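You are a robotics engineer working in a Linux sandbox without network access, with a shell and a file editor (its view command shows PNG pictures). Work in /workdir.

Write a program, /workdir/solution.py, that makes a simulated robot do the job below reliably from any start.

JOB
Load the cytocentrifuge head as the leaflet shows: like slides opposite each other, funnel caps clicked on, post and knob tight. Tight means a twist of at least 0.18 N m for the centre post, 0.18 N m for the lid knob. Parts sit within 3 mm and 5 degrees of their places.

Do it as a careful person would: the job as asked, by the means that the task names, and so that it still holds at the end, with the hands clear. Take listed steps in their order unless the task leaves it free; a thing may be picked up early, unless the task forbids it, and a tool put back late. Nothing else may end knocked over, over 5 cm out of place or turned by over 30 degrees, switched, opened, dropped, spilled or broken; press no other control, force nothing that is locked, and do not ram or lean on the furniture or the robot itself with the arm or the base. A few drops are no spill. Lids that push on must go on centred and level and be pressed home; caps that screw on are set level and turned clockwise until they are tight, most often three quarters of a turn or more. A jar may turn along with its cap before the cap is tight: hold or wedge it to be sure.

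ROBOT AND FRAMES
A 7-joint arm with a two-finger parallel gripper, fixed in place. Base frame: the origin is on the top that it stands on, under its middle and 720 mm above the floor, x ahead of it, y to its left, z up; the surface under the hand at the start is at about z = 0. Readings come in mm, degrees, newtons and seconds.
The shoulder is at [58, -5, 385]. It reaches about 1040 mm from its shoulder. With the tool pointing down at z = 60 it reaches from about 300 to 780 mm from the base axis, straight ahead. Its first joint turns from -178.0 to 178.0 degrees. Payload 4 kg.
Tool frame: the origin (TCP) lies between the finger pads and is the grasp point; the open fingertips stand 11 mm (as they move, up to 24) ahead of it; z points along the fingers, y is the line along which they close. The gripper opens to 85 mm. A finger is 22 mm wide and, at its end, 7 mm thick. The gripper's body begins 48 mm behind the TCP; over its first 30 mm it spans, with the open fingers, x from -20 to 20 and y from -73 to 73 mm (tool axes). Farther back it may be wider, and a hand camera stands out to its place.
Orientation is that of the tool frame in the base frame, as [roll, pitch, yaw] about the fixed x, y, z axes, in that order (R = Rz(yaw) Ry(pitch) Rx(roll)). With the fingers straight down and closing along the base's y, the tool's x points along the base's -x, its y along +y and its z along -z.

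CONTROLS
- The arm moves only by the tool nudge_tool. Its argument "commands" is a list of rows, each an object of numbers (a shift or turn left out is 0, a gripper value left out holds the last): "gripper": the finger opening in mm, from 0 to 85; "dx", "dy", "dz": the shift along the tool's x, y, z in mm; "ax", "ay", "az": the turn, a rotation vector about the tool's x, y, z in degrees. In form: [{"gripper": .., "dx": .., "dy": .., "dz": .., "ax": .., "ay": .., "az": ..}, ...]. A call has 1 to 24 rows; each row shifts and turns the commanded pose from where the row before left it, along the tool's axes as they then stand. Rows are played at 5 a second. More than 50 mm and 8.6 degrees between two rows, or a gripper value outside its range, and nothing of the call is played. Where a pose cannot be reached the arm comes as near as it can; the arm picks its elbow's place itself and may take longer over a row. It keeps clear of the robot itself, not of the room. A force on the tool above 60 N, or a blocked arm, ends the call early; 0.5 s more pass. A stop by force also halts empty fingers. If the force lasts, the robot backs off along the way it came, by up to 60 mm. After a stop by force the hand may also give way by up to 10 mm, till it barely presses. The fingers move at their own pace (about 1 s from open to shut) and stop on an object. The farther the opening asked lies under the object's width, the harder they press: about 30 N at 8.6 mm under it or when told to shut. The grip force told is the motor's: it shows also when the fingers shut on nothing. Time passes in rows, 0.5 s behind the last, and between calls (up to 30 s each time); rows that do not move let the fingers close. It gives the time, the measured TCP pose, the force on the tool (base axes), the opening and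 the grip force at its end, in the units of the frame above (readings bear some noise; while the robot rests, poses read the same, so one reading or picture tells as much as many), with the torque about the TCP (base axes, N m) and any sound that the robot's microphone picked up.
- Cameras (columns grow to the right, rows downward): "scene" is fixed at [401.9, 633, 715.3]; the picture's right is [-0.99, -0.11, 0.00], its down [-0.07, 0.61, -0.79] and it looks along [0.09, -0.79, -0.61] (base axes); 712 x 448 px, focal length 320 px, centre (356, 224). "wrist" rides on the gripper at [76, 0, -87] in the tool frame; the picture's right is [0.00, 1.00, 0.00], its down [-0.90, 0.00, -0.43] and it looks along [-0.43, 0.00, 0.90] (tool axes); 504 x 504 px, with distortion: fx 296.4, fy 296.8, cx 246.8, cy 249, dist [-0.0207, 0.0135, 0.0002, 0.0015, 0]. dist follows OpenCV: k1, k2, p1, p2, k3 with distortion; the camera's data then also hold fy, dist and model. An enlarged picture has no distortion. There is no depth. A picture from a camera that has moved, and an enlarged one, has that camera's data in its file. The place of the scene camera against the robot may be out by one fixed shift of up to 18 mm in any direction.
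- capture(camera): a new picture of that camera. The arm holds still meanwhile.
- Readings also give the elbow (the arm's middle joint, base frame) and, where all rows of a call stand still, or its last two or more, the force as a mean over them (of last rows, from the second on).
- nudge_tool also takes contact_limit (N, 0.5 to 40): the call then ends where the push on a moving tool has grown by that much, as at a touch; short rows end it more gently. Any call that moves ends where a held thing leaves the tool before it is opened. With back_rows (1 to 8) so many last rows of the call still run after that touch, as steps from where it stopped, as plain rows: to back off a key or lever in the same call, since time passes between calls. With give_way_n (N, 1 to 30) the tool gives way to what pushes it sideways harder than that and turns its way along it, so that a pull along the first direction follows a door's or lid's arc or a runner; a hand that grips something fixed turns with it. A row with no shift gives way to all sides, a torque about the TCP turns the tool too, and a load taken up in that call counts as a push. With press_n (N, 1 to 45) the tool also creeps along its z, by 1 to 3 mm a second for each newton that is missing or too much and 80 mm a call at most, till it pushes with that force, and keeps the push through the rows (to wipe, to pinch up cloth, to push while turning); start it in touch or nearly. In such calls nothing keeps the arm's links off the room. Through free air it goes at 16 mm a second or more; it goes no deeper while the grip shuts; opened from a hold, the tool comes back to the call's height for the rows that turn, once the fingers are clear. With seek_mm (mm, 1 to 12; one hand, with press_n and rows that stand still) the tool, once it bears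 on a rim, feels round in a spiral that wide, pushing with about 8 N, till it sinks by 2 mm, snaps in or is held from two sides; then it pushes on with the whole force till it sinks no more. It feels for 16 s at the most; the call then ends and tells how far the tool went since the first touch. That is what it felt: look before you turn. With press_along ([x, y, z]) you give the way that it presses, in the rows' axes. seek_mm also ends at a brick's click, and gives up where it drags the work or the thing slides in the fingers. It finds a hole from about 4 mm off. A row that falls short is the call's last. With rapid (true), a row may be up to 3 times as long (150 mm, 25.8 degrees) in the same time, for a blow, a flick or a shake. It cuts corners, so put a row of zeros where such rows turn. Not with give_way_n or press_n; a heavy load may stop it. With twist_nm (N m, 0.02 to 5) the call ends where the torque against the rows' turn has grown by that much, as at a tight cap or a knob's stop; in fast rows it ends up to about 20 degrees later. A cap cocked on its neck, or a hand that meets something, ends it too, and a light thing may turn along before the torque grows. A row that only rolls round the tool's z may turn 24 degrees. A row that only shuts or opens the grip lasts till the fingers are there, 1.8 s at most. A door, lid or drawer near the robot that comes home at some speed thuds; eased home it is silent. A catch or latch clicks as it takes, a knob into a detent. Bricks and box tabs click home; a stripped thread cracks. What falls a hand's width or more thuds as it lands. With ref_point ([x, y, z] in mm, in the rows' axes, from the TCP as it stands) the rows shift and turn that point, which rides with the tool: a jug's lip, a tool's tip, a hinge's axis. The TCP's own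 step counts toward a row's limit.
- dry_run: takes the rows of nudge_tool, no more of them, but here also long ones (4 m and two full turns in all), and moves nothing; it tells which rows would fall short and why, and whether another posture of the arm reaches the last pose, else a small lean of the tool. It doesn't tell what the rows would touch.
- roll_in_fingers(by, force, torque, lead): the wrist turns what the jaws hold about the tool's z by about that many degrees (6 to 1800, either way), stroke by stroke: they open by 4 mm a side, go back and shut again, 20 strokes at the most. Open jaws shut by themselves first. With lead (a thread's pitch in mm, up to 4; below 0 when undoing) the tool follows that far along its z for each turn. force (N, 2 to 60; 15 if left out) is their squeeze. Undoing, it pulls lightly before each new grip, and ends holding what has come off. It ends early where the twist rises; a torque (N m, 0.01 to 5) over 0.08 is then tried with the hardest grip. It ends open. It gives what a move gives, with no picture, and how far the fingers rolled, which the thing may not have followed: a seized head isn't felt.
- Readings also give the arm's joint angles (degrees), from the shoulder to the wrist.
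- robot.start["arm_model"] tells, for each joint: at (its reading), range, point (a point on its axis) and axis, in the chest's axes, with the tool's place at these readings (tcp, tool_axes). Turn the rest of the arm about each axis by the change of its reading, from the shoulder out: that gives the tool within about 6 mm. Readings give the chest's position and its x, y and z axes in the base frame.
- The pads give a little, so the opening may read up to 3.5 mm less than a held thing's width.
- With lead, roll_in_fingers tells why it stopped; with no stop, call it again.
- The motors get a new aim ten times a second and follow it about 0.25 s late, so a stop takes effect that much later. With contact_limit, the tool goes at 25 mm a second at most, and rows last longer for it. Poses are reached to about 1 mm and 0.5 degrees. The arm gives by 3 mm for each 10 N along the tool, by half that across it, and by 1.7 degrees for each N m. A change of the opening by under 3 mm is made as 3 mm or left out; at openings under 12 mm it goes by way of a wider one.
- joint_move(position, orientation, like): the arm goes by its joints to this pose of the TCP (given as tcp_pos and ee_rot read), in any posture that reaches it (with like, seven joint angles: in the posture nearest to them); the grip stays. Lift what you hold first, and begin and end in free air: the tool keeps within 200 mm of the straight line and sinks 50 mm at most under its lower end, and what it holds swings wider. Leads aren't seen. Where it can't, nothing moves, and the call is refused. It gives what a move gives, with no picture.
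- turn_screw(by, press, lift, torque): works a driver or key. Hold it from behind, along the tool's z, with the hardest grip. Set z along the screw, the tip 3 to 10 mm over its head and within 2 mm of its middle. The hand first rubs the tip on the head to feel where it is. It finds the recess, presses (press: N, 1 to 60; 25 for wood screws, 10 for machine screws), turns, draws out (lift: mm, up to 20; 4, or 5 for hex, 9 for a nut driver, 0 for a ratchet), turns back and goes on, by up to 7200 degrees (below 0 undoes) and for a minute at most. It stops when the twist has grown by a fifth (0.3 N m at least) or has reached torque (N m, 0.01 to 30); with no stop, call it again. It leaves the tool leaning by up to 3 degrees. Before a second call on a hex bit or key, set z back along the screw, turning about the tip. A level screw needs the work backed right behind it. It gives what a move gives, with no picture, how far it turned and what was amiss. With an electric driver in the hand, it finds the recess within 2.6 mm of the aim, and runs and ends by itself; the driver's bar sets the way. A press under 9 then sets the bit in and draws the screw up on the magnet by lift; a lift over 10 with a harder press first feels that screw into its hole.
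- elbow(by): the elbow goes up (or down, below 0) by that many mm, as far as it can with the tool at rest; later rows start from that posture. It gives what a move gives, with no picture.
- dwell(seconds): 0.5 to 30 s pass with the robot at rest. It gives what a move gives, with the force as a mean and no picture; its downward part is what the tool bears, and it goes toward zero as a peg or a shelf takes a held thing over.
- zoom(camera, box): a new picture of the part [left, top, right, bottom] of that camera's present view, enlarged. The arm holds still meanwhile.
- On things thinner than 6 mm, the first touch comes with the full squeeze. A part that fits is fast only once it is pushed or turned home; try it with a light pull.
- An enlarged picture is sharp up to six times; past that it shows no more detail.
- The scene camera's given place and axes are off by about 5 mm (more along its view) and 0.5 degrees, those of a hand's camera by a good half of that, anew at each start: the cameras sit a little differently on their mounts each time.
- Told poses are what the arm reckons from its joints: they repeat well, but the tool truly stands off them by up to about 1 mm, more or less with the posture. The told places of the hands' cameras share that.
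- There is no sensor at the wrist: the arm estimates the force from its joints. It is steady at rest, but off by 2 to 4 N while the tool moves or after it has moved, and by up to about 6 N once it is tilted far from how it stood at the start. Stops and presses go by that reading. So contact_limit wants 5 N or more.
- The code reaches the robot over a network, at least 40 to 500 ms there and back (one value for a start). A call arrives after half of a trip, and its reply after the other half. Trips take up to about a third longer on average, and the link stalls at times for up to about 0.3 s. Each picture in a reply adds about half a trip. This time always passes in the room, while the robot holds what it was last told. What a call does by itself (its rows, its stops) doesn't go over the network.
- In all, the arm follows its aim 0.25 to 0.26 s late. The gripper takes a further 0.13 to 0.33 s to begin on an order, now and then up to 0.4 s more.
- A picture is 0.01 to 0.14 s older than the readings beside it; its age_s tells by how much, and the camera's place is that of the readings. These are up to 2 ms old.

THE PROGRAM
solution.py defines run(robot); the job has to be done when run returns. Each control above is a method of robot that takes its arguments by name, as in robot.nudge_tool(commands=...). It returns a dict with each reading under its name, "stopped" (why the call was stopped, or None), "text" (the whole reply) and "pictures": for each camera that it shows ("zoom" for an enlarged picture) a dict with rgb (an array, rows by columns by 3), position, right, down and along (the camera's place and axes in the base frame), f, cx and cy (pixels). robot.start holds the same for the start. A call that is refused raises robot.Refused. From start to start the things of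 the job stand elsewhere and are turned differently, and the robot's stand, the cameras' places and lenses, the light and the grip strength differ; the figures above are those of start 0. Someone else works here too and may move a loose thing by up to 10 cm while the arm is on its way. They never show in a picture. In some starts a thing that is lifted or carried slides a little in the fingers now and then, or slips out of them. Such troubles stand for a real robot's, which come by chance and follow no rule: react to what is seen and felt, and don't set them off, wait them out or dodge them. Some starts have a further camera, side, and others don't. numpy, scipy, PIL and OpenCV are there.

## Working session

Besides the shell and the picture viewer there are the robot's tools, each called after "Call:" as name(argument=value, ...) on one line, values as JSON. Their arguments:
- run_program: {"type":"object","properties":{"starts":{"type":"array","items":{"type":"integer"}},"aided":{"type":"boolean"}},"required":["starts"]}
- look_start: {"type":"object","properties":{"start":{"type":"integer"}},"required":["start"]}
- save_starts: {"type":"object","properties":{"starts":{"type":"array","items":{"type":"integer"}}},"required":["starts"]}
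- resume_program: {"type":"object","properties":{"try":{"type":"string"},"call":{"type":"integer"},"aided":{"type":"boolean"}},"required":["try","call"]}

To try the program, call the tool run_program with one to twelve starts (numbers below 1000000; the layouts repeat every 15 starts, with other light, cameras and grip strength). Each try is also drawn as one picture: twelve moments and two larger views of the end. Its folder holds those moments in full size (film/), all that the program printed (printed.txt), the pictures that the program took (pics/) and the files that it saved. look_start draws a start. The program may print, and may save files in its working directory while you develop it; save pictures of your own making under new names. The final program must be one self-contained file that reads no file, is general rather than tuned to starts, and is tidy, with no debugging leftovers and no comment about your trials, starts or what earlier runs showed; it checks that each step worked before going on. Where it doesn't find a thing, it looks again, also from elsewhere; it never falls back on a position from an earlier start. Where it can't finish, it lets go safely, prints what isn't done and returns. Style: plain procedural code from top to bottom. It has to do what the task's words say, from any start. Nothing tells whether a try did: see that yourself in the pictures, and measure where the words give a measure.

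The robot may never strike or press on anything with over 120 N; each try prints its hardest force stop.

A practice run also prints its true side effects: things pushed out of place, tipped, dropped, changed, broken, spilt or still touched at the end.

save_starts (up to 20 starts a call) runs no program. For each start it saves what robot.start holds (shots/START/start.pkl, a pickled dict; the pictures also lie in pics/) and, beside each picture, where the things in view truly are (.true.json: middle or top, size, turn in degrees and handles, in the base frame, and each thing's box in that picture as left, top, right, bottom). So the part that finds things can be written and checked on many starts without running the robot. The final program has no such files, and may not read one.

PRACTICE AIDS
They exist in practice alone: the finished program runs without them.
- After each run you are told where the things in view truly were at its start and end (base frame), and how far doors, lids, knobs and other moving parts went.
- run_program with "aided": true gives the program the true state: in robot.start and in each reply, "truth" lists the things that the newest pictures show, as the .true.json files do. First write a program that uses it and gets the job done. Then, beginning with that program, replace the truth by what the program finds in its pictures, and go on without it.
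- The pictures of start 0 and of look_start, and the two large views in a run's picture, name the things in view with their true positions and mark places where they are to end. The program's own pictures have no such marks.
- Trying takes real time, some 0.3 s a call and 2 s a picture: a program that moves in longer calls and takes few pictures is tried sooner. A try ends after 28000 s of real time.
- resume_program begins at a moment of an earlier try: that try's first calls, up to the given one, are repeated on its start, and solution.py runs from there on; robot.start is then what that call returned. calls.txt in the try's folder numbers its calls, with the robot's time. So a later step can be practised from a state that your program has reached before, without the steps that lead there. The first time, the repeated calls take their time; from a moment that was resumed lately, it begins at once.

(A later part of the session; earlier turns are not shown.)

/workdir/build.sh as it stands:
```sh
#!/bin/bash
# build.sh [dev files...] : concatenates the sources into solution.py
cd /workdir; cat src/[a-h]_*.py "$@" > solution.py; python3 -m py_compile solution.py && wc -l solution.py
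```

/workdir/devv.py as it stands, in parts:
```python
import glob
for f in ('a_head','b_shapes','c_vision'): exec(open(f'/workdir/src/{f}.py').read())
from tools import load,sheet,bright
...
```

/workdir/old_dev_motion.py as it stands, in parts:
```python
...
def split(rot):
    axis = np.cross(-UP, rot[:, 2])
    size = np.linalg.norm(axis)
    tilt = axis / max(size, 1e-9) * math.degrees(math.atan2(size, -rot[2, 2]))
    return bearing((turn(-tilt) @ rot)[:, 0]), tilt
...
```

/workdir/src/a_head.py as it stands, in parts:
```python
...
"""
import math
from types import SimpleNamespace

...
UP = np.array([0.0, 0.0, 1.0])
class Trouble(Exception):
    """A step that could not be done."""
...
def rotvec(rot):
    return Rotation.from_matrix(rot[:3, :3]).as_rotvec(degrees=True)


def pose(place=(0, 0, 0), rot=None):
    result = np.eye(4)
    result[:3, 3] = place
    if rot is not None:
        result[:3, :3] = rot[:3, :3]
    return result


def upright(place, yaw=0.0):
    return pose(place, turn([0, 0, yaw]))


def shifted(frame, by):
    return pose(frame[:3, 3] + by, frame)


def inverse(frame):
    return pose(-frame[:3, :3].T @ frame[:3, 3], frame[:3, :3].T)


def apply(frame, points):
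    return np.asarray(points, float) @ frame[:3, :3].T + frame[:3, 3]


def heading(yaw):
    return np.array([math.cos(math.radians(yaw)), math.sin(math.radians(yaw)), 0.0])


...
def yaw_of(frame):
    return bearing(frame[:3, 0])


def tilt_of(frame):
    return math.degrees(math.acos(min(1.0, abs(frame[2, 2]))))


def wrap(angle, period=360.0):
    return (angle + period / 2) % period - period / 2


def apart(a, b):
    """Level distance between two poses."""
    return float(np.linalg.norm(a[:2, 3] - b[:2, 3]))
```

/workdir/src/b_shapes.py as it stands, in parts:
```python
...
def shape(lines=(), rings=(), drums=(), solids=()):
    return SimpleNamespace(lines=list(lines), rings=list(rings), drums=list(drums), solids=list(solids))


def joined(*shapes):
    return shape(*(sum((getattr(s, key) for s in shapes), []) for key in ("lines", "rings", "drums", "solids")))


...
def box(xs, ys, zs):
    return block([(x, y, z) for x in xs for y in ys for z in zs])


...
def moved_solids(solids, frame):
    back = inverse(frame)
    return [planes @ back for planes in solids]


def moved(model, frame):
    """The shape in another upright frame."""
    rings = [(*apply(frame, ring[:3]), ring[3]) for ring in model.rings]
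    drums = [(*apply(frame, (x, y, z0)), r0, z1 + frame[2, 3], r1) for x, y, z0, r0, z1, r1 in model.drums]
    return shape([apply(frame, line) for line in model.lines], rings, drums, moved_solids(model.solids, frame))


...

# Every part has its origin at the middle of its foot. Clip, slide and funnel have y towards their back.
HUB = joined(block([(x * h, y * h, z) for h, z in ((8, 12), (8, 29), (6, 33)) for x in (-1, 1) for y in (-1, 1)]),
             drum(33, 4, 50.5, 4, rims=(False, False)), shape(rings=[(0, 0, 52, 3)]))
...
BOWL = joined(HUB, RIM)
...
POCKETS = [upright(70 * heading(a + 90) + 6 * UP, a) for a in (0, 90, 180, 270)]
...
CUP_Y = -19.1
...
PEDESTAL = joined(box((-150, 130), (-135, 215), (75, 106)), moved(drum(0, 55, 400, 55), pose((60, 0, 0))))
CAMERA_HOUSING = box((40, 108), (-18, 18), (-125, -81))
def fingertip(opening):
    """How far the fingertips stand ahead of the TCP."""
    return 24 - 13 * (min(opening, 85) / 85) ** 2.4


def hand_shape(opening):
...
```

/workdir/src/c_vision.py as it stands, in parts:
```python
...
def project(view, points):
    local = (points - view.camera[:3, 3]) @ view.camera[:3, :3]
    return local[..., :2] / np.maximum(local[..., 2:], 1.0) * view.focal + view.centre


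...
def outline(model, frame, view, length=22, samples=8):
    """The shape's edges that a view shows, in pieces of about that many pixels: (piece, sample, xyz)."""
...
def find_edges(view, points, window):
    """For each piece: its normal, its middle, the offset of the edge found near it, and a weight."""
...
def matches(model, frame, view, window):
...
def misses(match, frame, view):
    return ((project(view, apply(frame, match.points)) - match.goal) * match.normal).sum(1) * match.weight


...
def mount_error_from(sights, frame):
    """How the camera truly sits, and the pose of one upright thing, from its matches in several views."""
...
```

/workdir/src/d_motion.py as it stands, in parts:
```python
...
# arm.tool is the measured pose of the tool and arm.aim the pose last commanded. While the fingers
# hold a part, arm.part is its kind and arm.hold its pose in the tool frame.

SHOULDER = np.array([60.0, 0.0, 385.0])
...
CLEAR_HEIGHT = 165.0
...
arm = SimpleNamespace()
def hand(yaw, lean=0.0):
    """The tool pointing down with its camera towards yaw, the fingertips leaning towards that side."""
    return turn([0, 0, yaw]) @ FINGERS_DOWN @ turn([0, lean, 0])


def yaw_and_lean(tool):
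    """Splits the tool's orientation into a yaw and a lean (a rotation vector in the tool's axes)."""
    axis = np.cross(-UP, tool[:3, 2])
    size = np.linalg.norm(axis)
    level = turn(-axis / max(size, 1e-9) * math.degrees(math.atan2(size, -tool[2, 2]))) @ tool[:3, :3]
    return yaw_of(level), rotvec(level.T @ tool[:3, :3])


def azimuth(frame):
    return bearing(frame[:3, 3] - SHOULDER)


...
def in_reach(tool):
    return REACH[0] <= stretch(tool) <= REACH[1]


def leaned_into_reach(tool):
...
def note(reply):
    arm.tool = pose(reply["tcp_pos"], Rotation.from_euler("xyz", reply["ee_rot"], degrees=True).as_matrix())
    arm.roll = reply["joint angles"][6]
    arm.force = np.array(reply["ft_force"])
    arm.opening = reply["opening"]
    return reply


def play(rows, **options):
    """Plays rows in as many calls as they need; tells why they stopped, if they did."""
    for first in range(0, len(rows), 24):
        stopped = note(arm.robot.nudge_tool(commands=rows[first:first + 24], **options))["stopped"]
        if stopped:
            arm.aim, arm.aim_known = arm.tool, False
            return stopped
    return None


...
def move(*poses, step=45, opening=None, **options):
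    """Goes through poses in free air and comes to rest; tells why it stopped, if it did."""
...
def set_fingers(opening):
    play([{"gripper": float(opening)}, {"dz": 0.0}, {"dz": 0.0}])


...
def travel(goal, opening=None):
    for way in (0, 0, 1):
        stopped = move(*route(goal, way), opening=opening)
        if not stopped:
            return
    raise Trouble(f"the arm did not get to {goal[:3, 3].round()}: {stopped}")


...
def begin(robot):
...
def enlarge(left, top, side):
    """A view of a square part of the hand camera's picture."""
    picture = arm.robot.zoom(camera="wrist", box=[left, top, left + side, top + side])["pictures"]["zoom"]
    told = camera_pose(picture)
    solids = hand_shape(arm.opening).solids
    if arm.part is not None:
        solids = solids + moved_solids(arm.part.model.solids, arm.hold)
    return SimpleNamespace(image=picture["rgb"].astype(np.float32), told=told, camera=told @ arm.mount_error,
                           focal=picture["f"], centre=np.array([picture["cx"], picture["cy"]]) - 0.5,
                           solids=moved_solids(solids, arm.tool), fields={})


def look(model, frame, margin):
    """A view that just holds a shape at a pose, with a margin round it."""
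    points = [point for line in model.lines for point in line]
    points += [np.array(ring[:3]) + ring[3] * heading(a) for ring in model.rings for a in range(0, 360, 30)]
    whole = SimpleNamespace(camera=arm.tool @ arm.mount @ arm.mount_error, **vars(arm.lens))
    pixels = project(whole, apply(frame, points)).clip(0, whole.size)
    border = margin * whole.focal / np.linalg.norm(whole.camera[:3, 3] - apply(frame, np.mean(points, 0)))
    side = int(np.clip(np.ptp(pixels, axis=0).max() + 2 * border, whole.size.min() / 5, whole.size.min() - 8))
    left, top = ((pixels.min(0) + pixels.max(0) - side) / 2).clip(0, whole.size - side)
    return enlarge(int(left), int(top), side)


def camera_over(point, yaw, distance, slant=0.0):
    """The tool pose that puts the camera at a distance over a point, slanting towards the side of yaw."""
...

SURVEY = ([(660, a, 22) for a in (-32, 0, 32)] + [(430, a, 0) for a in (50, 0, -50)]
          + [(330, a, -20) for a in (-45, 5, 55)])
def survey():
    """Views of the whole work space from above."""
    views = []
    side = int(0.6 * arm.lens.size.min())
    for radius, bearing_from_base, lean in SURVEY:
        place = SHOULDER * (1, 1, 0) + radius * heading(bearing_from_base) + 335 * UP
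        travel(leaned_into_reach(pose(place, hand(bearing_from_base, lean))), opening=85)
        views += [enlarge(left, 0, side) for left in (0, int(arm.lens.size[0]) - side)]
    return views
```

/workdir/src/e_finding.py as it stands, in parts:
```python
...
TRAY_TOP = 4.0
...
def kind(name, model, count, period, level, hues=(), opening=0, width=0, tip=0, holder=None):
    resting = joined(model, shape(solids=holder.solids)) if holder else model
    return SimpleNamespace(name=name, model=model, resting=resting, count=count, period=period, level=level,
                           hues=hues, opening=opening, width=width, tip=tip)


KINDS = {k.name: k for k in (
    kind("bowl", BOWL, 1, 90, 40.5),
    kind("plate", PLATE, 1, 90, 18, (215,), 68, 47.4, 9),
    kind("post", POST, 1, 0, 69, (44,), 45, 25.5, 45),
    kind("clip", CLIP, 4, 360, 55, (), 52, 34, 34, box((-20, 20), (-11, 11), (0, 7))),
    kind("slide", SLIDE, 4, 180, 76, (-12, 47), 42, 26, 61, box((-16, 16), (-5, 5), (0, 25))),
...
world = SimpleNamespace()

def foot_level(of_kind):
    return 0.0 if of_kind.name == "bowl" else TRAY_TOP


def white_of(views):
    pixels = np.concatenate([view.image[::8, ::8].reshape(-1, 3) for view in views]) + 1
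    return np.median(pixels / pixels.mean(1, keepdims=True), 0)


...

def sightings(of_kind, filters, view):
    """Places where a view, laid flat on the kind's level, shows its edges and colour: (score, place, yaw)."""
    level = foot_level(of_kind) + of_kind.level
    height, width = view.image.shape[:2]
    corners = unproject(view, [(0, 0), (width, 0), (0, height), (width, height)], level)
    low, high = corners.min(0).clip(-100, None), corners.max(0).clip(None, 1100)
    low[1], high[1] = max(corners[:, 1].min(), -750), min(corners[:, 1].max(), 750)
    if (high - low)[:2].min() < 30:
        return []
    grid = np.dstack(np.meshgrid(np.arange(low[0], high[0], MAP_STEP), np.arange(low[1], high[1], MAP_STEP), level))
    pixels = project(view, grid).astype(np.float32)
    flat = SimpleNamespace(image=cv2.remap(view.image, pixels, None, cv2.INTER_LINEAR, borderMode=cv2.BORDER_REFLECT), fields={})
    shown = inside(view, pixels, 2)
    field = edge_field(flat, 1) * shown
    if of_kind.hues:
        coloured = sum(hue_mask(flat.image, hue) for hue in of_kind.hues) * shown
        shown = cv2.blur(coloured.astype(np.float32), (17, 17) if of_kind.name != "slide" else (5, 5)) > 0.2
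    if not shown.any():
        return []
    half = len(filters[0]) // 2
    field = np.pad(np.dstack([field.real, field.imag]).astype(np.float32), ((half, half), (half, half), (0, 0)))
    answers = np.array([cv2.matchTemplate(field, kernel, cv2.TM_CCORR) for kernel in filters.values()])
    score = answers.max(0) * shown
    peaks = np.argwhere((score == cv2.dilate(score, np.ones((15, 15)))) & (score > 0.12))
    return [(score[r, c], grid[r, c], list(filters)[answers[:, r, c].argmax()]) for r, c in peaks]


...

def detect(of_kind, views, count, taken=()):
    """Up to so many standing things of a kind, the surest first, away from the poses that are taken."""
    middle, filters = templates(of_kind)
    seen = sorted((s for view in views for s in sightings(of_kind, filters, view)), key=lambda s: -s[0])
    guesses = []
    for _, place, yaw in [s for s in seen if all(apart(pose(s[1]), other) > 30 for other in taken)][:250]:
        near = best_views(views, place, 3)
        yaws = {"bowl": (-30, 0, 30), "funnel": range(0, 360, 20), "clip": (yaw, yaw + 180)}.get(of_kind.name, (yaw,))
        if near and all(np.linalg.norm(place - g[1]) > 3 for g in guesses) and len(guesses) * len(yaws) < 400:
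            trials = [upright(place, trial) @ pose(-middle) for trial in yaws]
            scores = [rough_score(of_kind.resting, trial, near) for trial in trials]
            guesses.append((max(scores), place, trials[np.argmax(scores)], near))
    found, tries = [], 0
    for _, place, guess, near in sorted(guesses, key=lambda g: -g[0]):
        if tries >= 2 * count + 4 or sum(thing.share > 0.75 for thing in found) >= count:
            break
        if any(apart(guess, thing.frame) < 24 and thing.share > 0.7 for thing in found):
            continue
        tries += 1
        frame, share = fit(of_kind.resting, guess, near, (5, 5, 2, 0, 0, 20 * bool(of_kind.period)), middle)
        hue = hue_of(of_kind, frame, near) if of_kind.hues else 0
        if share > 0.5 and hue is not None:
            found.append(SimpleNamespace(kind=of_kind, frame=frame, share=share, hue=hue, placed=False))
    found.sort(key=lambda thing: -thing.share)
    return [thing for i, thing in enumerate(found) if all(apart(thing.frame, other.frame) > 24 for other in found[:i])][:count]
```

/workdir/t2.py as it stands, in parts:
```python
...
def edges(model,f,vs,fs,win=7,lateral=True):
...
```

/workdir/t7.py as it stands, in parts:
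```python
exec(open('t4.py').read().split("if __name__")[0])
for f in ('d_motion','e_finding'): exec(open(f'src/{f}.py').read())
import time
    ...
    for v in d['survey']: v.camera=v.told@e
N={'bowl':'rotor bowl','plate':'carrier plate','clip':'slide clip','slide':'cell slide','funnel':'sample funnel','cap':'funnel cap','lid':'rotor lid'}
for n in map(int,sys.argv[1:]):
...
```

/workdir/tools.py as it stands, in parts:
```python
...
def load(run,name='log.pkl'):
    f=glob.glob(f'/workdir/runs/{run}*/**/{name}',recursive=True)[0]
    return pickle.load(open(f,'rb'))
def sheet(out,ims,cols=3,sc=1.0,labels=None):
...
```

```bash
cd /workdir && python3 - <<'E'
s=open('src/b_shapes.py').read()
s=s.replace('''# Every part has its origin''','''def points_of(model, step=7.0):
    """Points all along a shape's edges."""
    circles = model.rings + [(x, y, z, r) for x, y, z0, r0, z1, r1 in model.drums
                             for z, r in np.linspace((z0, r0), (z1, r1), int((z1 - z0) / step) + 2)]
    return np.concatenate([np.linspace(a, b, int(np.linalg.norm(b - a) / step) + 2) for a, b in model.lines]
                          + [[(x, y, z) + r * heading(a) for a in range(0, 360, 20)] for x, y, z, r in circles])


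# Every part has its origin''')
open('src/b_shapes.py','w').write(s)

s=open('src/d_motion.py').read()
s=s.replace('''    solids = hand_shape(arm.opening).solids
    if arm.part is not None:
        solids = solids + moved_solids(arm.part.model.solids, arm.hold)
''','')
s=s.replace("solids=moved_solids(solids, arm.tool), fields={})","solids=moved_solids(hand_shape(arm.opening).solids, arm.tool), fields={})")
s=s.replace('''    points = [point for line in model.lines for point in line]
    points += [np.array(ring[:3]) + ring[3] * heading(a) for ring in model.rings for a in range(0, 360, 30)]
''','''    points = points_of(model)
''')
s=s.replace("arm.part is its kind and","arm.part is that thing and")
s=s.replace('''    arm.opening = reply["opening"]
''','''    arm.opening = reply["opening"]
    if arm.part is not None:
        arm.part.frame = arm.tool @ arm.hold
''')
s=s.replace("[(430, a, 0) for a in (50, 0, -50)]","[(430, a, 8) for a in (48, 0, -48)]").replace("int(0.6 * arm.lens","int(0.62 * arm.lens")
open('src/d_motion.py','w').write(s)

s=open('src/e_finding.py').read()
s=s.replace("return SimpleNamespace(name=name, model=model, resting=resting, count=count, period=period, level=level,\n                           hues=hues, opening=opening, width=width, tip=tip)",
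"points = points_of(model)\n    return SimpleNamespace(name=name, model=model, resting=resting, points=points, height=points[:, 2].max(), count=count,\n                           period=period, level=level, hues=hues, opening=opening, width=width, tip=tip, in_holder=bool(holder))")
s=s.replace("hue=hue, placed=False)","hue=hue, placed=False, done=False)")
open('src/e_finding.py','w').write(s)
E
cat > src/f_planning.py <<'E'


# ---------------------------------------------------------------- choosing a grasp

BOWL_WALL = joined(*[moved(box((-14, 14), (90, 101), (0, 41)), upright((0, 0, 0), a)) for a in range(0, 360, 15)])


def grasp_pose(thing, twist, lean, rise):
    """The tool on a thing: turned from its x axis by twist, leaning, the lowest fingertip corner at the kind's height."""
    k = thing.kind
    rot = hand(yaw_of(thing.frame) + twist, lean)
    corner = apply(thing.frame, (0, CUP_Y if k.name == "funnel" else 0, k.tip + rise))
    aside = 11 * np.clip(lean / 30, -1, 1)
    lift = (11 - abs(aside)) * abs(math.sin(math.radians(lean)))
    return pose(corner + lift * UP + rot @ (aside, 0, -fingertip(k.width)), rot)


def backed_off(tool, distance):
    return tool @ pose((0, 0, -distance))


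def look_pose(thing, grasp):
    return leaned_into_reach(backed_off(grasp, max(55, thing.kind.height - thing.kind.tip + 30)))


def distance_to(points, solids):
    return min((points @ planes[:, :3].T + planes[:, 3]).max(1).min() for planes in solids)


def obstacles_near(frame, but):
    """Edge points and solids of all that the hand could meet near a pose."""
    shapes = [(BOWL_WALL if t is world.bowl else t.kind.model, t.frame) for t in world.things
              if t is not but and apart(t.frame, frame) < 240] + [(PEDESTAL, np.eye(4))]
    return SimpleNamespace(points=np.concatenate([apply(at, points_of(model)) for model, at in shapes]),
                           solids=[planes for model, at in shapes for planes in moved_solids(model.solids, at)])


def hand_at(opening):
    model = joined(hand_shape(opening), CAMERA_HOUSING)
    return SimpleNamespace(points=points_of(model), solids=model.solids)


def clearance(tool, the_hand, obstacles):
    return min(distance_to(apply(tool, the_hand.points), obstacles.solids),
               distance_to(apply(inverse(tool), obstacles.points), the_hand.solids))


def roll_of(tool):
    return abs(wrap(yaw_and_lean(tool)[0] - azimuth(tool)))


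def grasps(thing):
    """The grasps (twist, lean, rise) that reach a thing without touching anything, the best first."""
    k = thing.kind
    others = obstacles_near(thing.frame, thing)
    itself = SimpleNamespace(points=apply(thing.frame, k.points), solids=moved_solids(k.model.solids, thing.frame))
    wide, narrow = hand_at(k.opening), hand_at(k.width + 5)
    options = []
    for twist in (90, -90) if k.name in ("clip", "slide") else range(-180, 180, 15):
        for lean in range(-42, 43, 2):
            tool = grasp_pose(thing, twist, lean, 0)
            if in_reach(tool) and in_reach(shifted(tool, 35 * UP)):
                askew = abs(wrap(twist - 90, 180)) if k.name == "funnel" else 0
                options.append((abs(lean) + askew / 4 + roll_of(tool) / 60 + 20 * (roll_of(tool) > 165), twist, lean))
    for _, twist, lean in sorted(options):
        for rise in (0, 3):
            tool = grasp_pose(thing, twist, lean, rise)
            if (clearance(tool, narrow, itself) > 1.2 and clearance(tool, wide, others) > 2.5
                    and clearance(look_pose(thing, tool), wide, others) > 8):
                yield twist, lean, rise
                break


def release_opening(of_kind):
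    return of_kind.width + 9


def best_seat(thing, hold, seats, obstacles):
    """The seat that the hand can best bring a thing to with this hold, if there is one."""
    the_hand = hand_at(release_opening(thing.kind))
    rated = []
    for rank, seat in enumerate(seats):
        tool = seat @ inverse(hold)
        if in_reach(tool) and in_reach(shifted(tool, 70 * UP)):
            room = clearance(tool, the_hand, obstacles)
            if room > 2:
                rated.append((roll_of(tool) / 90 + 4 * (roll_of(tool) > 165) - min(room, 10), rank))
    return seats[min(rated)[1]] if rated else None


def plan(thing, seats):
    """A grasp and one of the seats that go together, or None."""
    obstacles = obstacles_near(seats[0], thing)
    for grasp in grasps(thing):
        seat = best_seat(thing, inverse(grasp_pose(thing, *grasp)) @ thing.frame, seats, obstacles)
        if seat is not None:
            return grasp, seat
    return None
E
cat > t9.py <<'E'
exec(open('devv.py').read())
for f in ('d_motion','e_finding','f_planning'): exec(open(f'src/{f}.py').read())
import json,glob,sys,time
N={'rotor bowl':'bowl','carrier plate':'plate','slide clip':'clip','cell slide':'slide','sample funnel':'funnel','rotor lid':'lid'}
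def T(k,f): return SimpleNamespace(kind=KINDS[k],frame=f,placed=False)
for n in map(int,sys.argv[1:]):
    tr=json.load(open(glob.glob(f'shots/{n}/pics/*scene.true.json')[0])); tr=tr if isinstance(tr,list) else tr['things']
    W=[T(N[t['name']],upright((*t['centre'][:2],0 if t['name']=='rotor bowl' else 4),t['yaw'])@pose((0,14.3*(t['name']=='sample funnel'),0))) for t in tr if t['name'] in N]
    of=lambda k:sorted([t for t in W if t.kind.name==k],key=lambda t:apart(t.frame,pose(SHOULDER)))
    if not of('plate') or not of('lid'): print(n,'missing'); continue
    P,L=of('plate')[0].frame,of('lid')[0].frame
    W+=[T('post',P@pose((153,51,0))),T('knob',P@pose((154,-44,0)))]+[T('cap',L@pose((157,v,0))) for v in (-99,-42,14,70)]
    world.things=W; world.bowl=B=of('bowl')[0]; out=[]; t0=time.time()
    rnd=lambda f:[f@upright((0,0,0),a) for a in range(0,360,15)]
    def do(t,seats,show=True):
        p=plan(t,seats); r=apart(t.frame,pose(SHOULDER))
        out.append('%s%s'%(t.kind.name[:2],(str(p[0]).replace(' ','') if p else '[r%d NONE]'%r)))
        if p: t.frame=p[1]
        return p
    H=B.frame@pose((0,0,12)); do(of('plate')[0],[H]); do(of('post')[0],rnd(H@pose((0,0,24))))
    for t,s in zip(of('clip'),POCKETS): do(t,[H@s])
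    for t,s in zip(of('slide'),POCKETS): do(t,[H@s@pose((0,4,6))])
    empt=[]
    for t,s in zip(of('funnel'),POCKETS):
        f=t.frame
        if not do(t,[H@s@pose((0,-1.5,6))]) and empt:
            if do(t,empt[:1]): do(t,[H@s@pose((0,-1.5,6))])
        empt.append(f)
    for t,s in zip(of('cap'),POCKETS): do(t,rnd(H@s@pose((0,-20.6,63))))
    do(of('lid')[0],rnd(B.frame@pose((0,0,32.5)))); do(of('knob')[0],rnd(B.frame@pose((0,0,127.5))))
    print(n,'%.0fs'%(time.time()-t0),' '.join(out))
E
export OMP_NUM_THREADS=1 OPENBLAS_NUM_THREADS=1; (timeout 550 python3 t9.py 0 4 6 > o1.txt 2>&1 &  timeout 550 python3 t9.py 11 8 > o2.txt 2>&1; wait); cat o1.txt o2.txt
```

```text
0 10s pl(-120,0,0) po(-105,-16,0) cl(-90,0,0) cl(-90,0,0) cl(-90,0,0) cl(-90,0,0) sl(-90,0,0) sl(-90,0,0) sl(-90,0,0) sl(-90,0,0) fu(-90,0,0) fu(-90,8,0) fu(-105,24,0) fu[r857 NONE] fu(-135,30,0) fu(-90,0,0) ca(-165,0,0) ca(-165,0,0) ca(-150,0,0) ca(-150,0,0) li(-165,4,0) kn(-90,0,0)
4 7s pl(-30,0,0) po(-15,0,0) cl(-90,0,0) cl(-90,0,0) cl(-90,0,0) cl(-90,20,0) sl(-90,0,0) sl(-90,0,0) sl(-90,0,0) sl(-90,8,0) fu(-90,0,0) fu(-90,0,0) fu(-90,0,0) fu(-90,0,0) ca(-60,-8,0) ca(-75,0,0) ca(-75,0,0) ca(-75,0,0) li(-105,0,0) kn(-30,0,0)
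6 8s pl(-120,-6,0) po[r155 NONE] cl(-90,0,0) cl(-90,0,0) cl(-90,0,0) cl(-90,0,0) sl(-90,0,0) sl(-90,0,0) sl(-90,0,0) sl(-90,0,0) fu(-90,0,0) fu(-90,12,0) fu(-105,26,0) fu[r865 NONE] fu(-135,30,0) fu(-90,0,0) ca(-165,0,0) ca(-150,0,0) ca(-150,0,0) ca(-150,0,0) li(-165,2,0) kn(-75,-2,0)
11 6s pl(-120,0,0) po(-90,-4,0) cl(-90,0,0) cl(-90,0,0) cl(-90,0,0) cl(-90,0,0) sl(-90,0,0) sl(-90,0,0) fu(-90,6,0) fu(-105,20,0) fu(-135,28,0) fu(-135,42,0) ca(-165,0,0) ca(-165,0,0) ca(-150,0,0) ca(-150,0,0) li(-165,14,0) kn(-90,0,0)
8 8s pl(-120,0,0) po(-105,-12,0) cl(-90,0,0) cl(-90,0,0) cl(-90,0,0) cl(-90,0,0) sl(-90,0,0) sl(-90,0,0) sl(-90,0,0) sl(-90,0,0) fu(-90,0,0) fu(-90,12,0) fu(-105,26,0) fu[r866 NONE] fu(-135,32,0) fu(-90,0,0) ca(-165,0,0) ca(-150,0,0) ca(-150,0,0) ca(-150,0,0) li(-165,4,0) kn(-90,0,0)
```

```bash
cd /workdir && cat > src/g_handling.py <<'E'


# ---------------------------------------------------------------- keeping track of the things

def things_of(name):
    """The things of a kind, the nearest to the robot first."""
    return sorted((t for t in world.things if t.kind.name == name), key=lambda t: apart(t.frame, pose(SHOULDER)))


def head_anchor():
    """The thing that best shows where the head stands."""
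    return next((t for t in things_of("plate") if t.placed), world.bowl)


def relocate(thing, frame):
    """Gives a thing its new pose. What is built into the head goes along with it."""
    if thing is head_anchor():
        change = frame @ inverse(thing.frame)
        for other in world.things:
            if other.placed and other is not thing:
                other.frame = change @ other.frame
    thing.frame = frame


def measure(thing, views, span, model=None, pivot=None):
    """Fits a thing near its last pose, with its neighbours in the way; None if the views do not show it there."""
    solids = [planes for other in world.things if other is not thing and apart(other.frame, thing.frame) < 180
              for planes in moved_solids(other.kind.model.solids, other.frame)]
    views = [SimpleNamespace(**{**vars(view), "solids": view.solids + solids}) for view in views]
    span = np.array(span, float) * (1, 1, 1, 1, 1, bool(thing.kind.period))
    frame, share = fit(model or thing.kind.model, thing.frame, views, span, (0, 0, thing.kind.height / 2) if pivot is None else pivot)
    return frame if share > 0.55 else None


def views_around(frame):
    """Wide views of a place from two sides, one after the other."""
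    for side in (0, 90, -90):
        travel(camera_over(frame[:3, 3] * (1, 1, 0), azimuth(frame) + side, 430, 8))
        yield look(shape(rings=[(0, 0, 30, 170)]), upright(frame[:3, 3] * (1, 1, 0)), 0)


def find_again(thing):
    """Looks for a thing that is not where it was: first around that place, then everywhere."""
    others = [t.frame for t in world.things if t is not thing and not (thing.placed and t.placed)]
    views = []
    for more in itertools.chain(([view] for view in views_around(thing.frame)), (survey(n) for n in (0, 1))):
        views += more
        found = detect(thing.kind, views, 1, others, thing.frame[2, 3] if thing.placed else None)
        if found and (found[0].share > 0.75 or len(views) > 2):
            frame = found[0].frame
            if thing.kind.period:
                frame = upright(frame[:3, 3], yaw_of(thing.frame) + wrap(yaw_of(frame) - yaw_of(thing.frame), thing.kind.period))
            return relocate(thing, frame)
    raise Trouble(f"the {thing.kind.name} is not to be found")


def calibrate():
    """Measures the bowl's hub from four sides, which also shows how the camera truly sits on the hand."""
    bowl, sights = world.bowl, []
    for side, distance, slant in ((0, 300, 15), (-130, 170, 25), (-45, 170, 5), (45, 170, 30), (130, 170, 15)):
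        travel(camera_over(apply(bowl.frame, 30 * UP), azimuth(bowl.frame) + side, distance, slant))
        model = HUB if sights else BOWL
        view = look(model, bowl.frame, 14)
        frame = measure(bowl, [view], (9, 9, 4, 0, 0, 5 if sights else 45), model)
        if frame is None:
            return False
        if not sights:
            bowl.frame = upright(frame[:3, 3] * (1, 1, 0), yaw_of(frame))
        sights.append(matches(model, frame, view, 3))
    error, frame = mount_error_from(sights, bowl.frame)
    if max(np.median(np.abs(misses(m, frame, m.view))) for m in sights) > 3:
        return False
    arm.mount_error, bowl.frame = error, frame
    return True


def find_things():
    views = survey(0)
    world.white = white_of(views)
    found = detect(KINDS["bowl"], views, 1) or detect(KINDS["bowl"], views + survey(1), 1)
    if not found:
        raise Trouble("the bowl is not to be found")
    world.things, world.bowl = found, found[0]
    world.bowl.placed = True
    for attempt in range(4):
        if calibrate():
            break
        find_again(world.bowl)
    else:
        raise Trouble("the bowl's hub could not be measured")
    for view in views:
        view.camera = view.told @ arm.mount_error
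    for round_ in (0, 1, 2):
        for name in ("plate", "post", "knob", "cap", "lid", "funnel", "slide", "clip"):
            missing = KINDS[name].count - len(things_of(name))
            if missing:
                world.things += detect(KINDS[name], views, missing, [t.frame for t in world.things])
        if round_ == 2 or len(world.things) == sum(k.count for k in KINDS.values()):
            return
        views += survey(1 - round_)


# ---------------------------------------------------------------- taking and placing a part

HOVER = 40.0
TOUCH = 9.0


def let_go():
    """Opens the fingers and draws them back clear of the thing that they held."""
    thing, arm.part = arm.part, None
    set_fingers(release_opening(thing.kind))
    move(look_pose(thing, arm.tool))


def grip(thing, grasp):
    """Measures a thing from close by and closes the fingers on it."""
    k = thing.kind
    travel(look_pose(thing, grasp_pose(thing, *grasp)), opening=k.opening)
    span = (4, 4, 6, 2, 2, 5) if thing.placed else (8, 8, 0, 2 * k.in_holder, 0, 16)
    frame = measure(thing, [look(k.model, thing.frame, 12)], span, k.model if thing.placed else k.resting, (0, 0, 0))
    if frame is None:
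        raise Trouble(f"the {k.name} is not where it was")
    thing.frame = frame
    tool = grasp_pose(thing, *grasp)
    if move(look_pose(thing, tool), backed_off(tool, k.height - k.tip + 8)) or move(tool, contact_limit=12):
        move(look_pose(thing, tool))
        raise Trouble(f"the fingers met something on their way to the {k.name}")
    set_fingers(k.width - 10)
    arm.part, arm.hold = thing, inverse(arm.tool) @ thing.frame
    if abs(arm.opening - k.width + 1) > 4:
        let_go()
        raise Trouble(f"the fingers did not close on the {k.name}")


def check_hold():
    if arm.opening < arm.part.kind.width - 5.5:
        thing, arm.part = arm.part, None
        raise Trouble(f"the {thing.kind.name} has slipped out of the fingers")


def take(thing, grasp):
    grip(thing, grasp)
    thing.home, thing.placed = thing.frame, False
    move(shifted(arm.aim, 35 * UP) if thing.kind.in_holder else backed_off(arm.aim, 35), step=10)
    check_hold()


def measure_hold(view, span):
    """Measures how the held part sits in the fingers."""
    thing = arm.part
    frame = measure(thing, [view], span, pivot=(0, CUP_Y * (thing.kind.name == "funnel"), thing.kind.tip + 8))
    if frame is not None:
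        thing.frame, arm.hold = frame, inverse(arm.tool) @ frame
    return frame is not None


def tool_for(seat, rise):
    """The tool pose that holds the part so high over a seat."""
    return shifted(seat, rise * UP) @ inverse(arm.hold)


def steady_at(tool):
    """Goes to a pose and corrects what the joints have left over."""
    for _ in range(3):
        stopped = move(tool)
        if stopped or apart(arm.tool, tool) < 0.45:
            return stopped
    return None


def lower(seat, entry, force=TOUCH):
    """Lowers the held part to a touch, slowly where it enters and where it lands; tells how high it stands."""
    steady_at(tool_for(seat, entry + 4))
    start, rises = arm.aim, [entry + 4.0]
    while rises[-1] > -3 - force / 3:
        rises.append(rises[-1] - (5 if 7 < rises[-1] < entry - 6 else 1.4))
    move(*[shifted(start, (rise - rises[0]) * UP) for rise in rises[1:]], contact_limit=force)
    check_hold()
    return arm.part.frame[2, 3] - seat[2, 3]


def check_head():
    """Makes sure from above that the head still stands where it stood."""
    anchor = head_anchor()
    if measure(anchor, [look(anchor.kind.model, anchor.frame, 5)], (3, 3, 1, 0, 0, 3)) is None:
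        find_again(anchor)
        return False
    return True


def insert(host, seat, entry, slack):
    """Brings the held part into a seat, which is given in the frame of its host."""
    thing = arm.part
    for attempt in range(4):
        above = tool_for(host.frame @ seat, CLEAR_HEIGHT - (host.frame @ seat)[2, 3])
        travel(leaned_into_reach(above @ pose((-125, 0, 0)) if host is world.bowl else above))
        check_hold()
        if not check_head():
            continue
        if not measure_hold(look(thing.kind.model, thing.frame, 12), (6, 6, 10, 8, 8, 8)):
            raise Trouble(f"the {thing.kind.name} does not sit in the fingers as it should")
        travel(tool_for(host.frame @ seat, entry + HOVER))
        mouth = moved(shape(rings=[(0, 0, z, 22) for z in (entry - 25, entry)]), seat)
        view = look(joined(moved(thing.kind.model, pose((0, 0, entry + HOVER)) @ seat), mouth), host.frame, 5)
        if not measure_hold(view, (2, 2, 4, 2, 2, 2)):
            continue
        if host is not world.bowl:
            frame = measure(host, [view], (2, 2, 0, 1, 1, 2) if host.kind.in_holder else (2, 2, 0, 0, 0, 1.5))
            if frame is None:
                continue
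            relocate(host, frame)
        height = lower(host.frame @ seat, entry)
        if -2.5 < height < slack:
            return
        move(tool_for(host.frame @ seat, entry + HOVER), step=12)
    raise Trouble(f"the {thing.kind.name} does not go into its seat")
E
cat > src/h_job.py <<'E'


# ---------------------------------------------------------------- the job

def all_round(place):
    return [upright(place, yaw) for yaw in range(0, 360, 15)]


def install(thing, host, seats, entry, slack=2.0, finish=None):
    choice = plan(thing, [host.frame @ seat for seat in seats])
    if choice is None:
        raise Trouble(f"there is no way to take the {thing.kind.name}")
    grasp, seat = choice[0], inverse(host.frame) @ choice[1]
    take(thing, grasp)
    insert(host, seat, entry, slack)
    if finish:
        finish(host.frame @ seat)
    let_go()
    thing.placed = True
    frame = measure(thing, [look(thing.kind.model, thing.frame, 8)], (3, 3, 3, 3, 3, 3))
    if frame is None:
        raise Trouble(f"the {thing.kind.name} is not seen in its seat")
    error = inverse(host.frame @ seat) @ frame
    print(thing.kind.name, "in seat", error[:3, 3].round(1), rotvec(error).round(1))
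    thing.frame = shifted(host.frame @ seat, max(0, error[2, 3]) * UP * (slack > 2))
E
python3 - <<'E'
s=open('/workdir/src/a_head.py').read()
s=s.replace("import math\n","import itertools\nimport math\n")
open('/workdir/src/a_head.py','w').write(s)
s=open('/workdir/src/d_motion.py').read()
s=s[:s.index('SURVEY = (')]
s+='''SURVEYS = (((660, 22, (-32, 0, 32)), (430, 8, (48, 0, -48)), (330, -20, (-45, 5, 55))),
           ((400, -10, (70, 25, -22, -70)), (580, 12, (-50, -17, 17, 50)), (720, 28, (18, -18))))


def survey(round_):
    """Views of the whole work space from above; each round takes them from other places."""
    views = []
    side = int(0.62 * arm.lens.size.min())
    for radius, lean, bearings in SURVEYS[round_]:
        for towards in bearings:
            travel(leaned_into_reach(pose(SHOULDER * (1, 1, 0) + radius * heading(towards) + 335 * UP, hand(towards, lean))))
            views += [enlarge(left, 0, side) for left in (0, int(arm.lens.size[0]) - side)]
    return views
'''
open('/workdir/src/d_motion.py','w').write(s)
s=open('/workdir/src/e_finding.py').read()
s=s.replace('''def foot_level(of_kind):
    return 0.0 if of_kind.name == "bowl" else TRAY_TOP


''','')
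s=s.replace("def sightings(of_kind, filters, view):","def sightings(of_kind, filters, view, level):").replace("    level = foot_level(of_kind) + of_kind.level\n","")
s=s.replace("def detect(of_kind, views, count, taken=()):","def detect(of_kind, views, count, taken=(), foot=TRAY_TOP):")
s=s.replace("sightings(of_kind, filters, view)), key","sightings(of_kind, filters, view, foot + of_kind.level)), key")
s=s.replace("(5, 5, 2, 0, 0, 20 * bool","(5, 5, 0, 0, 0, 20 * bool")
open('/workdir/src/e_finding.py','w').write(s)
s=open('/workdir/src/g_handling.py').read()
s=s.replace("thing.frame[2, 3] if thing.placed else None)","thing.frame[2, 3] if thing.placed else TRAY_TOP)")
s=s.replace('''detect(KINDS["bowl"], views, 1) or detect(KINDS["bowl"], views + survey(1), 1)''','''detect(KINDS["bowl"], views, 1, foot=0) or detect(KINDS["bowl"], views + survey(1), 1, foot=0)''')
open('/workdir/src/g_handling.py','w').write(s)
E
cat > dev.py <<'E'


# ================= development harness =================
import pickle,sys,time,traceback,os
np.set_printoptions(precision=1,suppress=True,linewidth=200)
DEV=SimpleNamespace(calls=0,shots=[],views=[],log=open('log.txt','w'),truth=None,t0=time.time())
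def L(*a): print(DEV.calls,*a,file=DEV.log,flush=True)
class Spy:
    def __init__(s,r): s.r=r; s.start=r.start; s.Refused=r.Refused
    def __getattr__(s,n):
        def f(**k):
            rep=getattr(s.r,n)(**k); DEV.calls+=1
            if rep.get('truth'): DEV.truth=rep['truth']
            if n!='zoom':
                o={a:b for a,b in k.items() if a!='commands'}
                txt=rep['text']; extra=[l for l in txt.split('\n') if any(w in l.lower() for w in ('sound','click','thud','crack','roll','heard'))]
                L(n,len(k.get('commands',())),o or '','t%.0f'%rep.get('clock',0),np.array(rep['tcp_pos']),'F',np.array(rep['ft_force']),'Tz %.2f'%rep['ft_torque'][2],'op',rep['opening'],rep['grasp_force'],rep['stopped'] or '',*extra)
            return rep
        return f
def _overlay(view,model,frame,label):
    x=view.image/max(1,np.percentile(view.image,99.5)); im=np.ascontiguousarray((x.clip(0,1)**0.7*255).astype(np.uint8))
    pc=outline(model,frame,view)
    if len(pc):
        n,m,off,w=find_edges(view,apply(frame,pc),3)
        for q,o,ww in zip(project(view,apply(frame,pc)),off,w):
            for s in q[1::3]: cv2.rectangle(im,tuple(s.round().astype(int)),tuple(s.round().astype(int)+1),(0,255,0) if ww>0 and abs(o)<1.6 else (255,0,0),-1)
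    cv2.putText(im,label,(3,18),0,0.6,(255,255,0),2); return im
_fit,_measure=fit,measure
def measure(thing,views,span,model=None,pivot=None):
    global fit
    def spyfit(model,guess,vs,span,pivot,*a,**k):
        f,s=_fit(model,guess,vs,span,pivot,*a,**k); d=inverse(guess)@f
        who=sys._getframe(3).f_code.co_name; n=len(DEV.shots); DEV.shots.append(n)
        L('  FIT',n,who,thing.kind.name,'%.2f'%s,'d',d[:3,3],rotvec(d),'at',f[:3,3],'y%.1f tilt%.1f'%(yaw_of(f),tilt_of(f)))
        cv2.imwrite('f%03d.jpg'%n,_overlay(vs[0],model,f,'%d %s %s %.2f'%(n,who,thing.kind.name,s))[:,:,::-1])
        pickle.dump(dict(views=[dict(vars(v),image=v.image.astype(np.uint8),fields={}) for v in vs],name=thing.kind.name,guess=guess,frame=f,span=span,pivot=pivot,tool=arm.tool,who=who),open('f%03d.pkl'%n,'wb'))
        return f,s
    fit=lambda *a,**k: spyfit(*a,**k)
    try: return _measure(thing,views,span,model,pivot)
    finally: fit=_fit
_survey=survey
def survey(n):
    v=_survey(n); DEV.views+=v; L('SURVEY',n); return v
def save_views():
    pickle.dump([dict(vars(v),image=v.image.astype(np.uint8),fields={}) for v in DEV.views],open('survey.pkl','wb'))
def snap(tag):
    ks={id(t):t.kind for t in world.things}
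    for t in world.things: t.kind=t.kind.name
    pickle.dump((vars(world),{k:v for k,v in vars(arm).items() if k!='robot'},DEV.calls),open('state_%s.pkl'%tag,'wb'))
    for t in world.things: t.kind=ks[id(t)]
    L('SNAP',tag,'real %.0fs'%(time.time()-DEV.t0))
def restore(robot,path):
    w,a,DEV.calls=pickle.load(open(path,'rb')); vars(world).update(w); vars(arm).update(a); arm.robot=robot
    for t in world.things: t.kind=KINDS[t.kind]
E
cat > x2.py <<'E'
def run(robot):
    robot=Spy(robot); begin(robot)
    try:
        find_things(); save_views()
        for t in world.things: L(t.kind.name,t.frame[:3,3],'%.0f %.2f'%(yaw_of(t.frame),t.share),t.hue)
        L('mount',arm.mount_error[:3,3],rotvec(arm.mount_error))
        snap('found')
        plate=things_of('plate')[0]
        install(plate,world.bowl,[upright((0,0,12),round((yaw_of(plate.frame)-yaw_of(world.bowl.frame))/90)*90)],21)
        snap('plate')
        install(things_of('post')[0],plate,all_round((0,0,24)),16,14)
        snap('post')
    except Exception: traceback.print_exc(file=sys.stdout)
E
./build.sh dev.py x2.py
```

```text
1126 solution.py
```

Call:
run_program(starts=[0])

```text
start 0: the program ran to its end; ended at 158 s after 74 calls; force stops 0; side effects: none; picture: runs/009_start0/film.png
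truly, at the start (base frame, mm): rotor bowl middle [550.0, -19.0, 26.0], turned 136.0 degrees; carrier plate middle [312.0, 75.0, 16.0], turned 135.0 degrees; slide clip middle [489.0, 166.0, 33.0], turned 135.0 degrees; cell slide middle [445.0, 123.0, 42.0], turned 135.0 degrees; sample funnel middle [899.0, -206.0, 37.0], turned 139.0 degrees; slide clip middle [440.0, 216.0, 33.0], turned 135.0 degrees; cell slide middle [347.0, 222.0, 42.0], turned 135.0 degrees; sample funnel middle [846.0, -160.0, 37.0], turned 139.0 degrees; slide clip middle [391.0, 266.0, 33.0], turned 135.0 degrees; cell slide middle [396.0, 172.0, 42.0], turned 135.0 degrees; sample funnel middle [793.0, -114.0, 37.0], turned 139.0 degrees; slide clip middle [342.0, 315.0, 33.0], turned 135.0 degrees; cell slide middle [298.0, 272.0, 42.0], turned 135.0 degrees; sample funnel middle [740.0, -68.0, 37.0], turned 139.0 degrees; rotor lid middle [729.0, -302.0, 52.0], turned 139.0 degrees; funnel cap middle [677.0, -125.0, 10.0], turned 139.0 degrees
truly, at the end (base frame, mm): rotor bowl middle [550.0, -19.0, 26.0], turned 136.0 degrees; carrier plate middle [551.0, -19.0, 24.0], turned 137.0 degrees; slide clip middle [489.0, 166.0, 33.0], turned 135.0 degrees; cell slide middle [445.0, 123.0, 42.0], turned 135.0 degrees; sample funnel middle [899.0, -206.0, 37.0], turned 139.0 degrees; slide clip middle [440.0, 216.0, 33.0], turned 135.0 degrees; cell slide middle [347.0, 222.0, 42.0], turned 135.0 degrees; sample funnel middle [846.0, -160.0, 37.0], turned 139.0 degrees; slide clip middle [391.0, 266.0, 33.0], turned 135.0 degrees; cell slide middle [396.0, 172.0, 42.0], turned 135.0 degrees; sample funnel middle [793.0, -114.0, 37.0], turned 139.0 degrees; slide clip middle [342.0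, 315.0, 33.0], turned 135.0 degrees; cell slide middle [298.0, 272.0, 42.0], turned 135.0 degrees; sample funnel middle [740.0, -68.0, 37.0], turned 139.0 degrees; rotor lid middle [729.0, -302.0, 52.0], turned 139.0 degrees; funnel cap middle [677.0, -125.0, 10.0], turned 139.0 degrees
plate in seat [ 0.2  0.1 -0.3] [0.  0.1 0.5]
post in seat [0.1 0.1 3.7] [0.  0.1 0.2]
```

```bash
cd /workdir && cat > fs.py <<'E'
import sys,cv2,glob
from tools import sheet
r=glob.glob(f'runs/{sys.argv[1]}*')[0]; ids=[i for a in sys.argv[2:] for i in (range(int(a.split('-')[0]),int(a.split('-')[1])+1) if '-' in a else [int(a)])]
ims=[cv2.imread(f'{r}/f{i:03d}.jpg')[:,:,::-1] for i in ids]
sheet('a',ims,min(len(ims),4 if len(ims)>6 else 3),0.8 if len(ims)>6 else 1,labels=['']*len(ims))
E
sed -n '10,200p' runs/009_start0/log.txt | cut -c1-200; python3 fs.py 009 5-16
```

```text
26 nudge_tool 11  t31 [248.5 269.4 335.1] F [ 0.3 -0.3  1.3] Tz 0.24 op 85.1 0.1 
28 SURVEY 0
29 nudge_tool 16  t44 [550.  -22.1 234.7] F [0.1 0.8 1.3] Tz 0.28 op 85.1 0.0 
30   FIT 0 measure bowl 0.96 d [-0.2  0.2 -0.8] [  0.    0.  -14.1] at [549.  -22.3  -0.8] y-43.8 tilt0.0
31 nudge_tool 24  t50 [551.9 -18.5  98.7] F [-0.6 -0.5  0.7] Tz 0.19 op 85.1 0.1 
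32   FIT 1 measure bowl 0.94 d [-5.   4.1  0.2] [0. 0. 0.] at [548.3 -15.9   0.2] y-43.8 tilt0.0
33 nudge_tool 18  t55 [507.7  23.7 113.9] F [-0.1  1.7  0.1] Tz 0.40 op 85.1 0.0 
34   FIT 2 measure bowl 0.92 d [-2.7 -0.   0.1] [0.  0.  0.2] at [547.  -20.5   0.1] y-43.6 tilt0.0
35 nudge_tool 19  t60 [555.2 -15.7  92.2] F [0.9 0.2 0.5] Tz 0.15 op 85.1 0.1 
36   FIT 3 measure bowl 1.00 d [1.8 2.2 0.1] [0.  0.  0.2] at [551.9 -22.    0.1] y-43.6 tilt0.0
37 nudge_tool 18  t64 [568.8 -48.2 108.6] F [-0.4 -0.3  0.4] Tz 0.14 op 85.1 0.1 
38   FIT 4 measure bowl 0.97 d [-0.1  6.5  0.1] [0.  0.  0.3] at [553.4 -17.5   0.1] y-43.5 tilt0.0
38 bowl [550.2 -18.9   0. ] -44 1.00 0
38 plate [311.8  75.8   4. ] 45 0.76 215
38 post [170.7 147.3   4. ] 0 0.68 44
38 knob [238.3 213.7   4. ] 0 1.00 3
38 cap [ 677.  -124.6    4. ] 0 1.00 134
38 cap [ 602.2 -210.6    4. ] 0 1.00 134
38 cap [ 564.7 -253.4    4. ] 0 1.00 134
38 cap [ 639.6 -167.7    4. ] 0 1.00 134
38 lid [ 728.4 -301.7    4. ] 0 0.95 0
38 funnel [ 836.6 -170.7    4. ] 140 1.00 0
38 funnel [ 889.8 -217.1    4. ] 142 1.00 0
38 funnel [730.7 -78.    4. ] 138 0.98 0
38 funnel [ 783.2 -124.     4. ] 137 0.98 0
38 slide [297.4 272.8   4. ] 135 0.94 47
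38 slide [346.6 223.2   4. ] 135 0.89 47
38 slide [395.2 173.9   4. ] 132 0.85 -12
38 slide [443.6 124.7   4. ] 130 0.81 -12
38 clip [439.6 216.2   4. ] 133 0.89 0
38 clip [341.1 315.6   4. ] 133 0.89 0
38 clip [390.7 266.3   4. ] 135 0.84 0
38 clip [488.9 166.3   4. ] 133 0.84 0
38 mount [-3.3 -0.8 -0.6] [-0.  -0.1  0. ]
38 SNAP found real 130s
39 nudge_tool 22  t99 [311.6  76.1  88.9] F [-0.3  1.1  1. ] Tz 0.17 op 68.3 0.0 
40   FIT 5 measure plate 0.88 d [-0.3 -0.7  0. ] [ 0.   0.  -0.1] at [312.   75.1   4. ] y44.6 tilt0.0
41 nudge_tool 4  t102 [312.1  75.1  56.3] F [-0.5  0.5  0.9] Tz -0.02 op 68.3 0.1 
42 nudge_tool 3 {'contact_limit': 12} t104 [312.   75.4  33.5] F [-0.1 -0.3  2.1] Tz 0.21 op 68.3 0.1 
43 nudge_tool 3  t105 [312.3  75.4  33.5] F [0.8 0.9 3.2] Tz 0.10 op 47.1 29.4 
44 nudge_tool 6  t107 [312.7  74.5  69.3] F [-0.7  1.2 -4.1] Tz 0.21 op 47.1 28.9 
45 nudge_tool 10  t110 [430.  -54.2 194.3] F [ 0.1  0.5 -4.1] Tz 0.25 op 47.1 28.8 
46   FIT 6 measure bowl 1.00 d [ 0.1 -0.1 -0.5] [0.  0.  3.5] at [550.2 -19.   -0.5] y-40.1 tilt0.0
47   FIT 7 measure plate 0.91 d [ 0.8  0.3 -0.2] [-0.   0.1  1.1] at [430.2 -53.6 164.6] y47.4 tilt0.3
48 nudge_tool 9  t113 [550.3 -20.  102.8] F [ 0.9  0.2 -3.6] Tz 0.23 op 47.1 28.7 
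49   FIT 8 measure plate 0.91 d [-0.3 -0.2 -0.2] [-0.  0. -0.] at [550.4 -19.8  72.9] y46.1 tilt0.1
50 nudge_tool 3  t115 [550.5 -19.4  67.1] F [-0.5  0.6 -3.2] Tz 0.33 op 47.1 28.9 
51 nudge_tool 3  t116 [550.5 -19.4  67.1] F [-0.4  0.6 -3.1] Tz 0.32 op 47.1 28.3 
52 nudge_tool 3  t117 [550.4 -19.4  66.7] F [ 0.1  0.7 -3.2] Tz 0.35 op 47.1 27.9 
53 nudge_tool 20 {'contact_limit': 9.0} t121 [550.1 -19.1  41.3] F [ 0.3  0.3 -0.3] Tz 0.22 op 47.1 28.5 stopped in row 17: the force on the tool changed by as much as was asked; the commanded pose no
54 nudge_tool 3  t123 [550.1 -19.1  41.3] F [0.6 0.5 0.8] Tz 0.19 op 56.8 0.0 
55 nudge_tool 4  t124 [550.2 -18.7  97. ] F [-0.4  0.2 -0.4] Tz 0.18 op 56.8 0.1 
56   FIT 9 measure plate 0.87 d [0.2 0.2 0.3] [0.1 0.1 0.3] at [550.2 -18.7  11.7] y46.8 tilt0.1
56 SNAP plate real 213s
57 nudge_tool 15  t129 [192.8 159.9 162.7] F [-0.3  0.   1.3] Tz 0.40 op 44.9 0.1 
58   FIT 10 measure post 0.92 d [ 0.3 -0.2  0. ] [0. 0. 0.] at [171.  147.2   4. ] y0.0 tilt0.0
59 nudge_tool 4  t131 [187.9 157.2 141.3] F [-0.4  0.6  1.2] Tz 0.22 op 44.9 0.1 
60 nudge_tool 4 {'contact_limit': 12} t135 [171.9 147.7  75.4] F [-0.1  0.3  1.3] Tz 0.26 op 44.9 0.0 
61 nudge_tool 3  t137 [172.  147.7  75.4] F [0.  0.  4.5] Tz 0.26 op 23.2 23.5 
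62 nudge_tool 6  t139 [180.6 152.3 109.2] F [ 0.7  0.4 -0.5] Tz 0.20 op 23.2 23.4 
63 nudge_tool 16  t143 [551.4 -18.1 236.7] F [-1.  -0.1 -0.4] Tz 0.21 op 23.2 23.0 
64   FIT 11 measure plate 0.95 d [ 0.2  0.5 -0.1] [0.  0.  0.5] at [550.  -18.4  11.9] y46.8 tilt0.0
65   FIT 12 measure post 0.94 d [-1.3 -0.5 -0.9] [ 0.  -0.1 -0. ] at [548.6 -18.1 164.4] y-28.5 tilt0.2
66 nudge_tool 6  t146 [553.2 -18.5 163.8] F [0.8 0.6 0.6] Tz 0.34 op 23.2 22.9 
67   FIT 13 measure post 0.90 d [0.1 0.  0.3] [-0.1  0.1 -0. ] at [550.5 -18.5  91.9] y-28.5 tilt0.3
67   FIT 14 measure plate 0.87 d [0.3 0.3 0. ] [0.  0.  0.5] at [550.1 -18.5  12. ] y46.8 tilt0.0
68 nudge_tool 3  t148 [553.1 -17.9 128. ] F [-0.4  1.3  0.1] Tz 0.45 op 23.2 23.1 
69 nudge_tool 3  t150 [553.  -17.9 127.7] F [-0.7  1.1  0.3] Tz 0.45 op 23.2 23.7 
70 nudge_tool 3  t151 [551.8 -19.3 128.5] F [ 0.4  0.8 -1. ] Tz 0.35 op 23.2 23.0 
71 nudge_tool 19 {'contact_limit': 9.0} t154 [551.3 -18.8 111.3] F [-3.2  0.6  2.3] Tz 0.29 op 23.2 23.2 stopped in row 14: the force on the tool changed by as much as was asked; the commanded pose no
72 nudge_tool 3  t156 [552.3 -18.8 111.4] F [0.  0.3 0.9] Tz 0.43 op 34.5 0.1 
73 nudge_tool 5  t158 [578.3 -18.  198. ] F [-0.5  0.4  0.3] Tz 0.07 op 34.5 0.0 
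74   FIT 15 measure post 0.95 d [0.8 0.8 0.3] [ 0.1  0.2 -0. ] at [550.2 -18.4  39.7] y-28.0 tilt0.1
74 SNAP post real 275s[ WARN:0@0.052] global loadsave.cpp:275 findDecoder imread_('runs/009_start0/f016.jpg'): can't open/read file: check file path/integrity
Traceback (most recent call last):
  File "/workdir/fs.py", line 4, in <module>
    ims=[cv2.imread(f'{r}/f{i:03d}.jpg')[:,:,::-1] for i in ids]
         ~~~~~~~~~~~~~~~~~~~~~~~~~~~~~~~^^^^^^^^^^
TypeError: 'NoneType' object is not subscriptable
```

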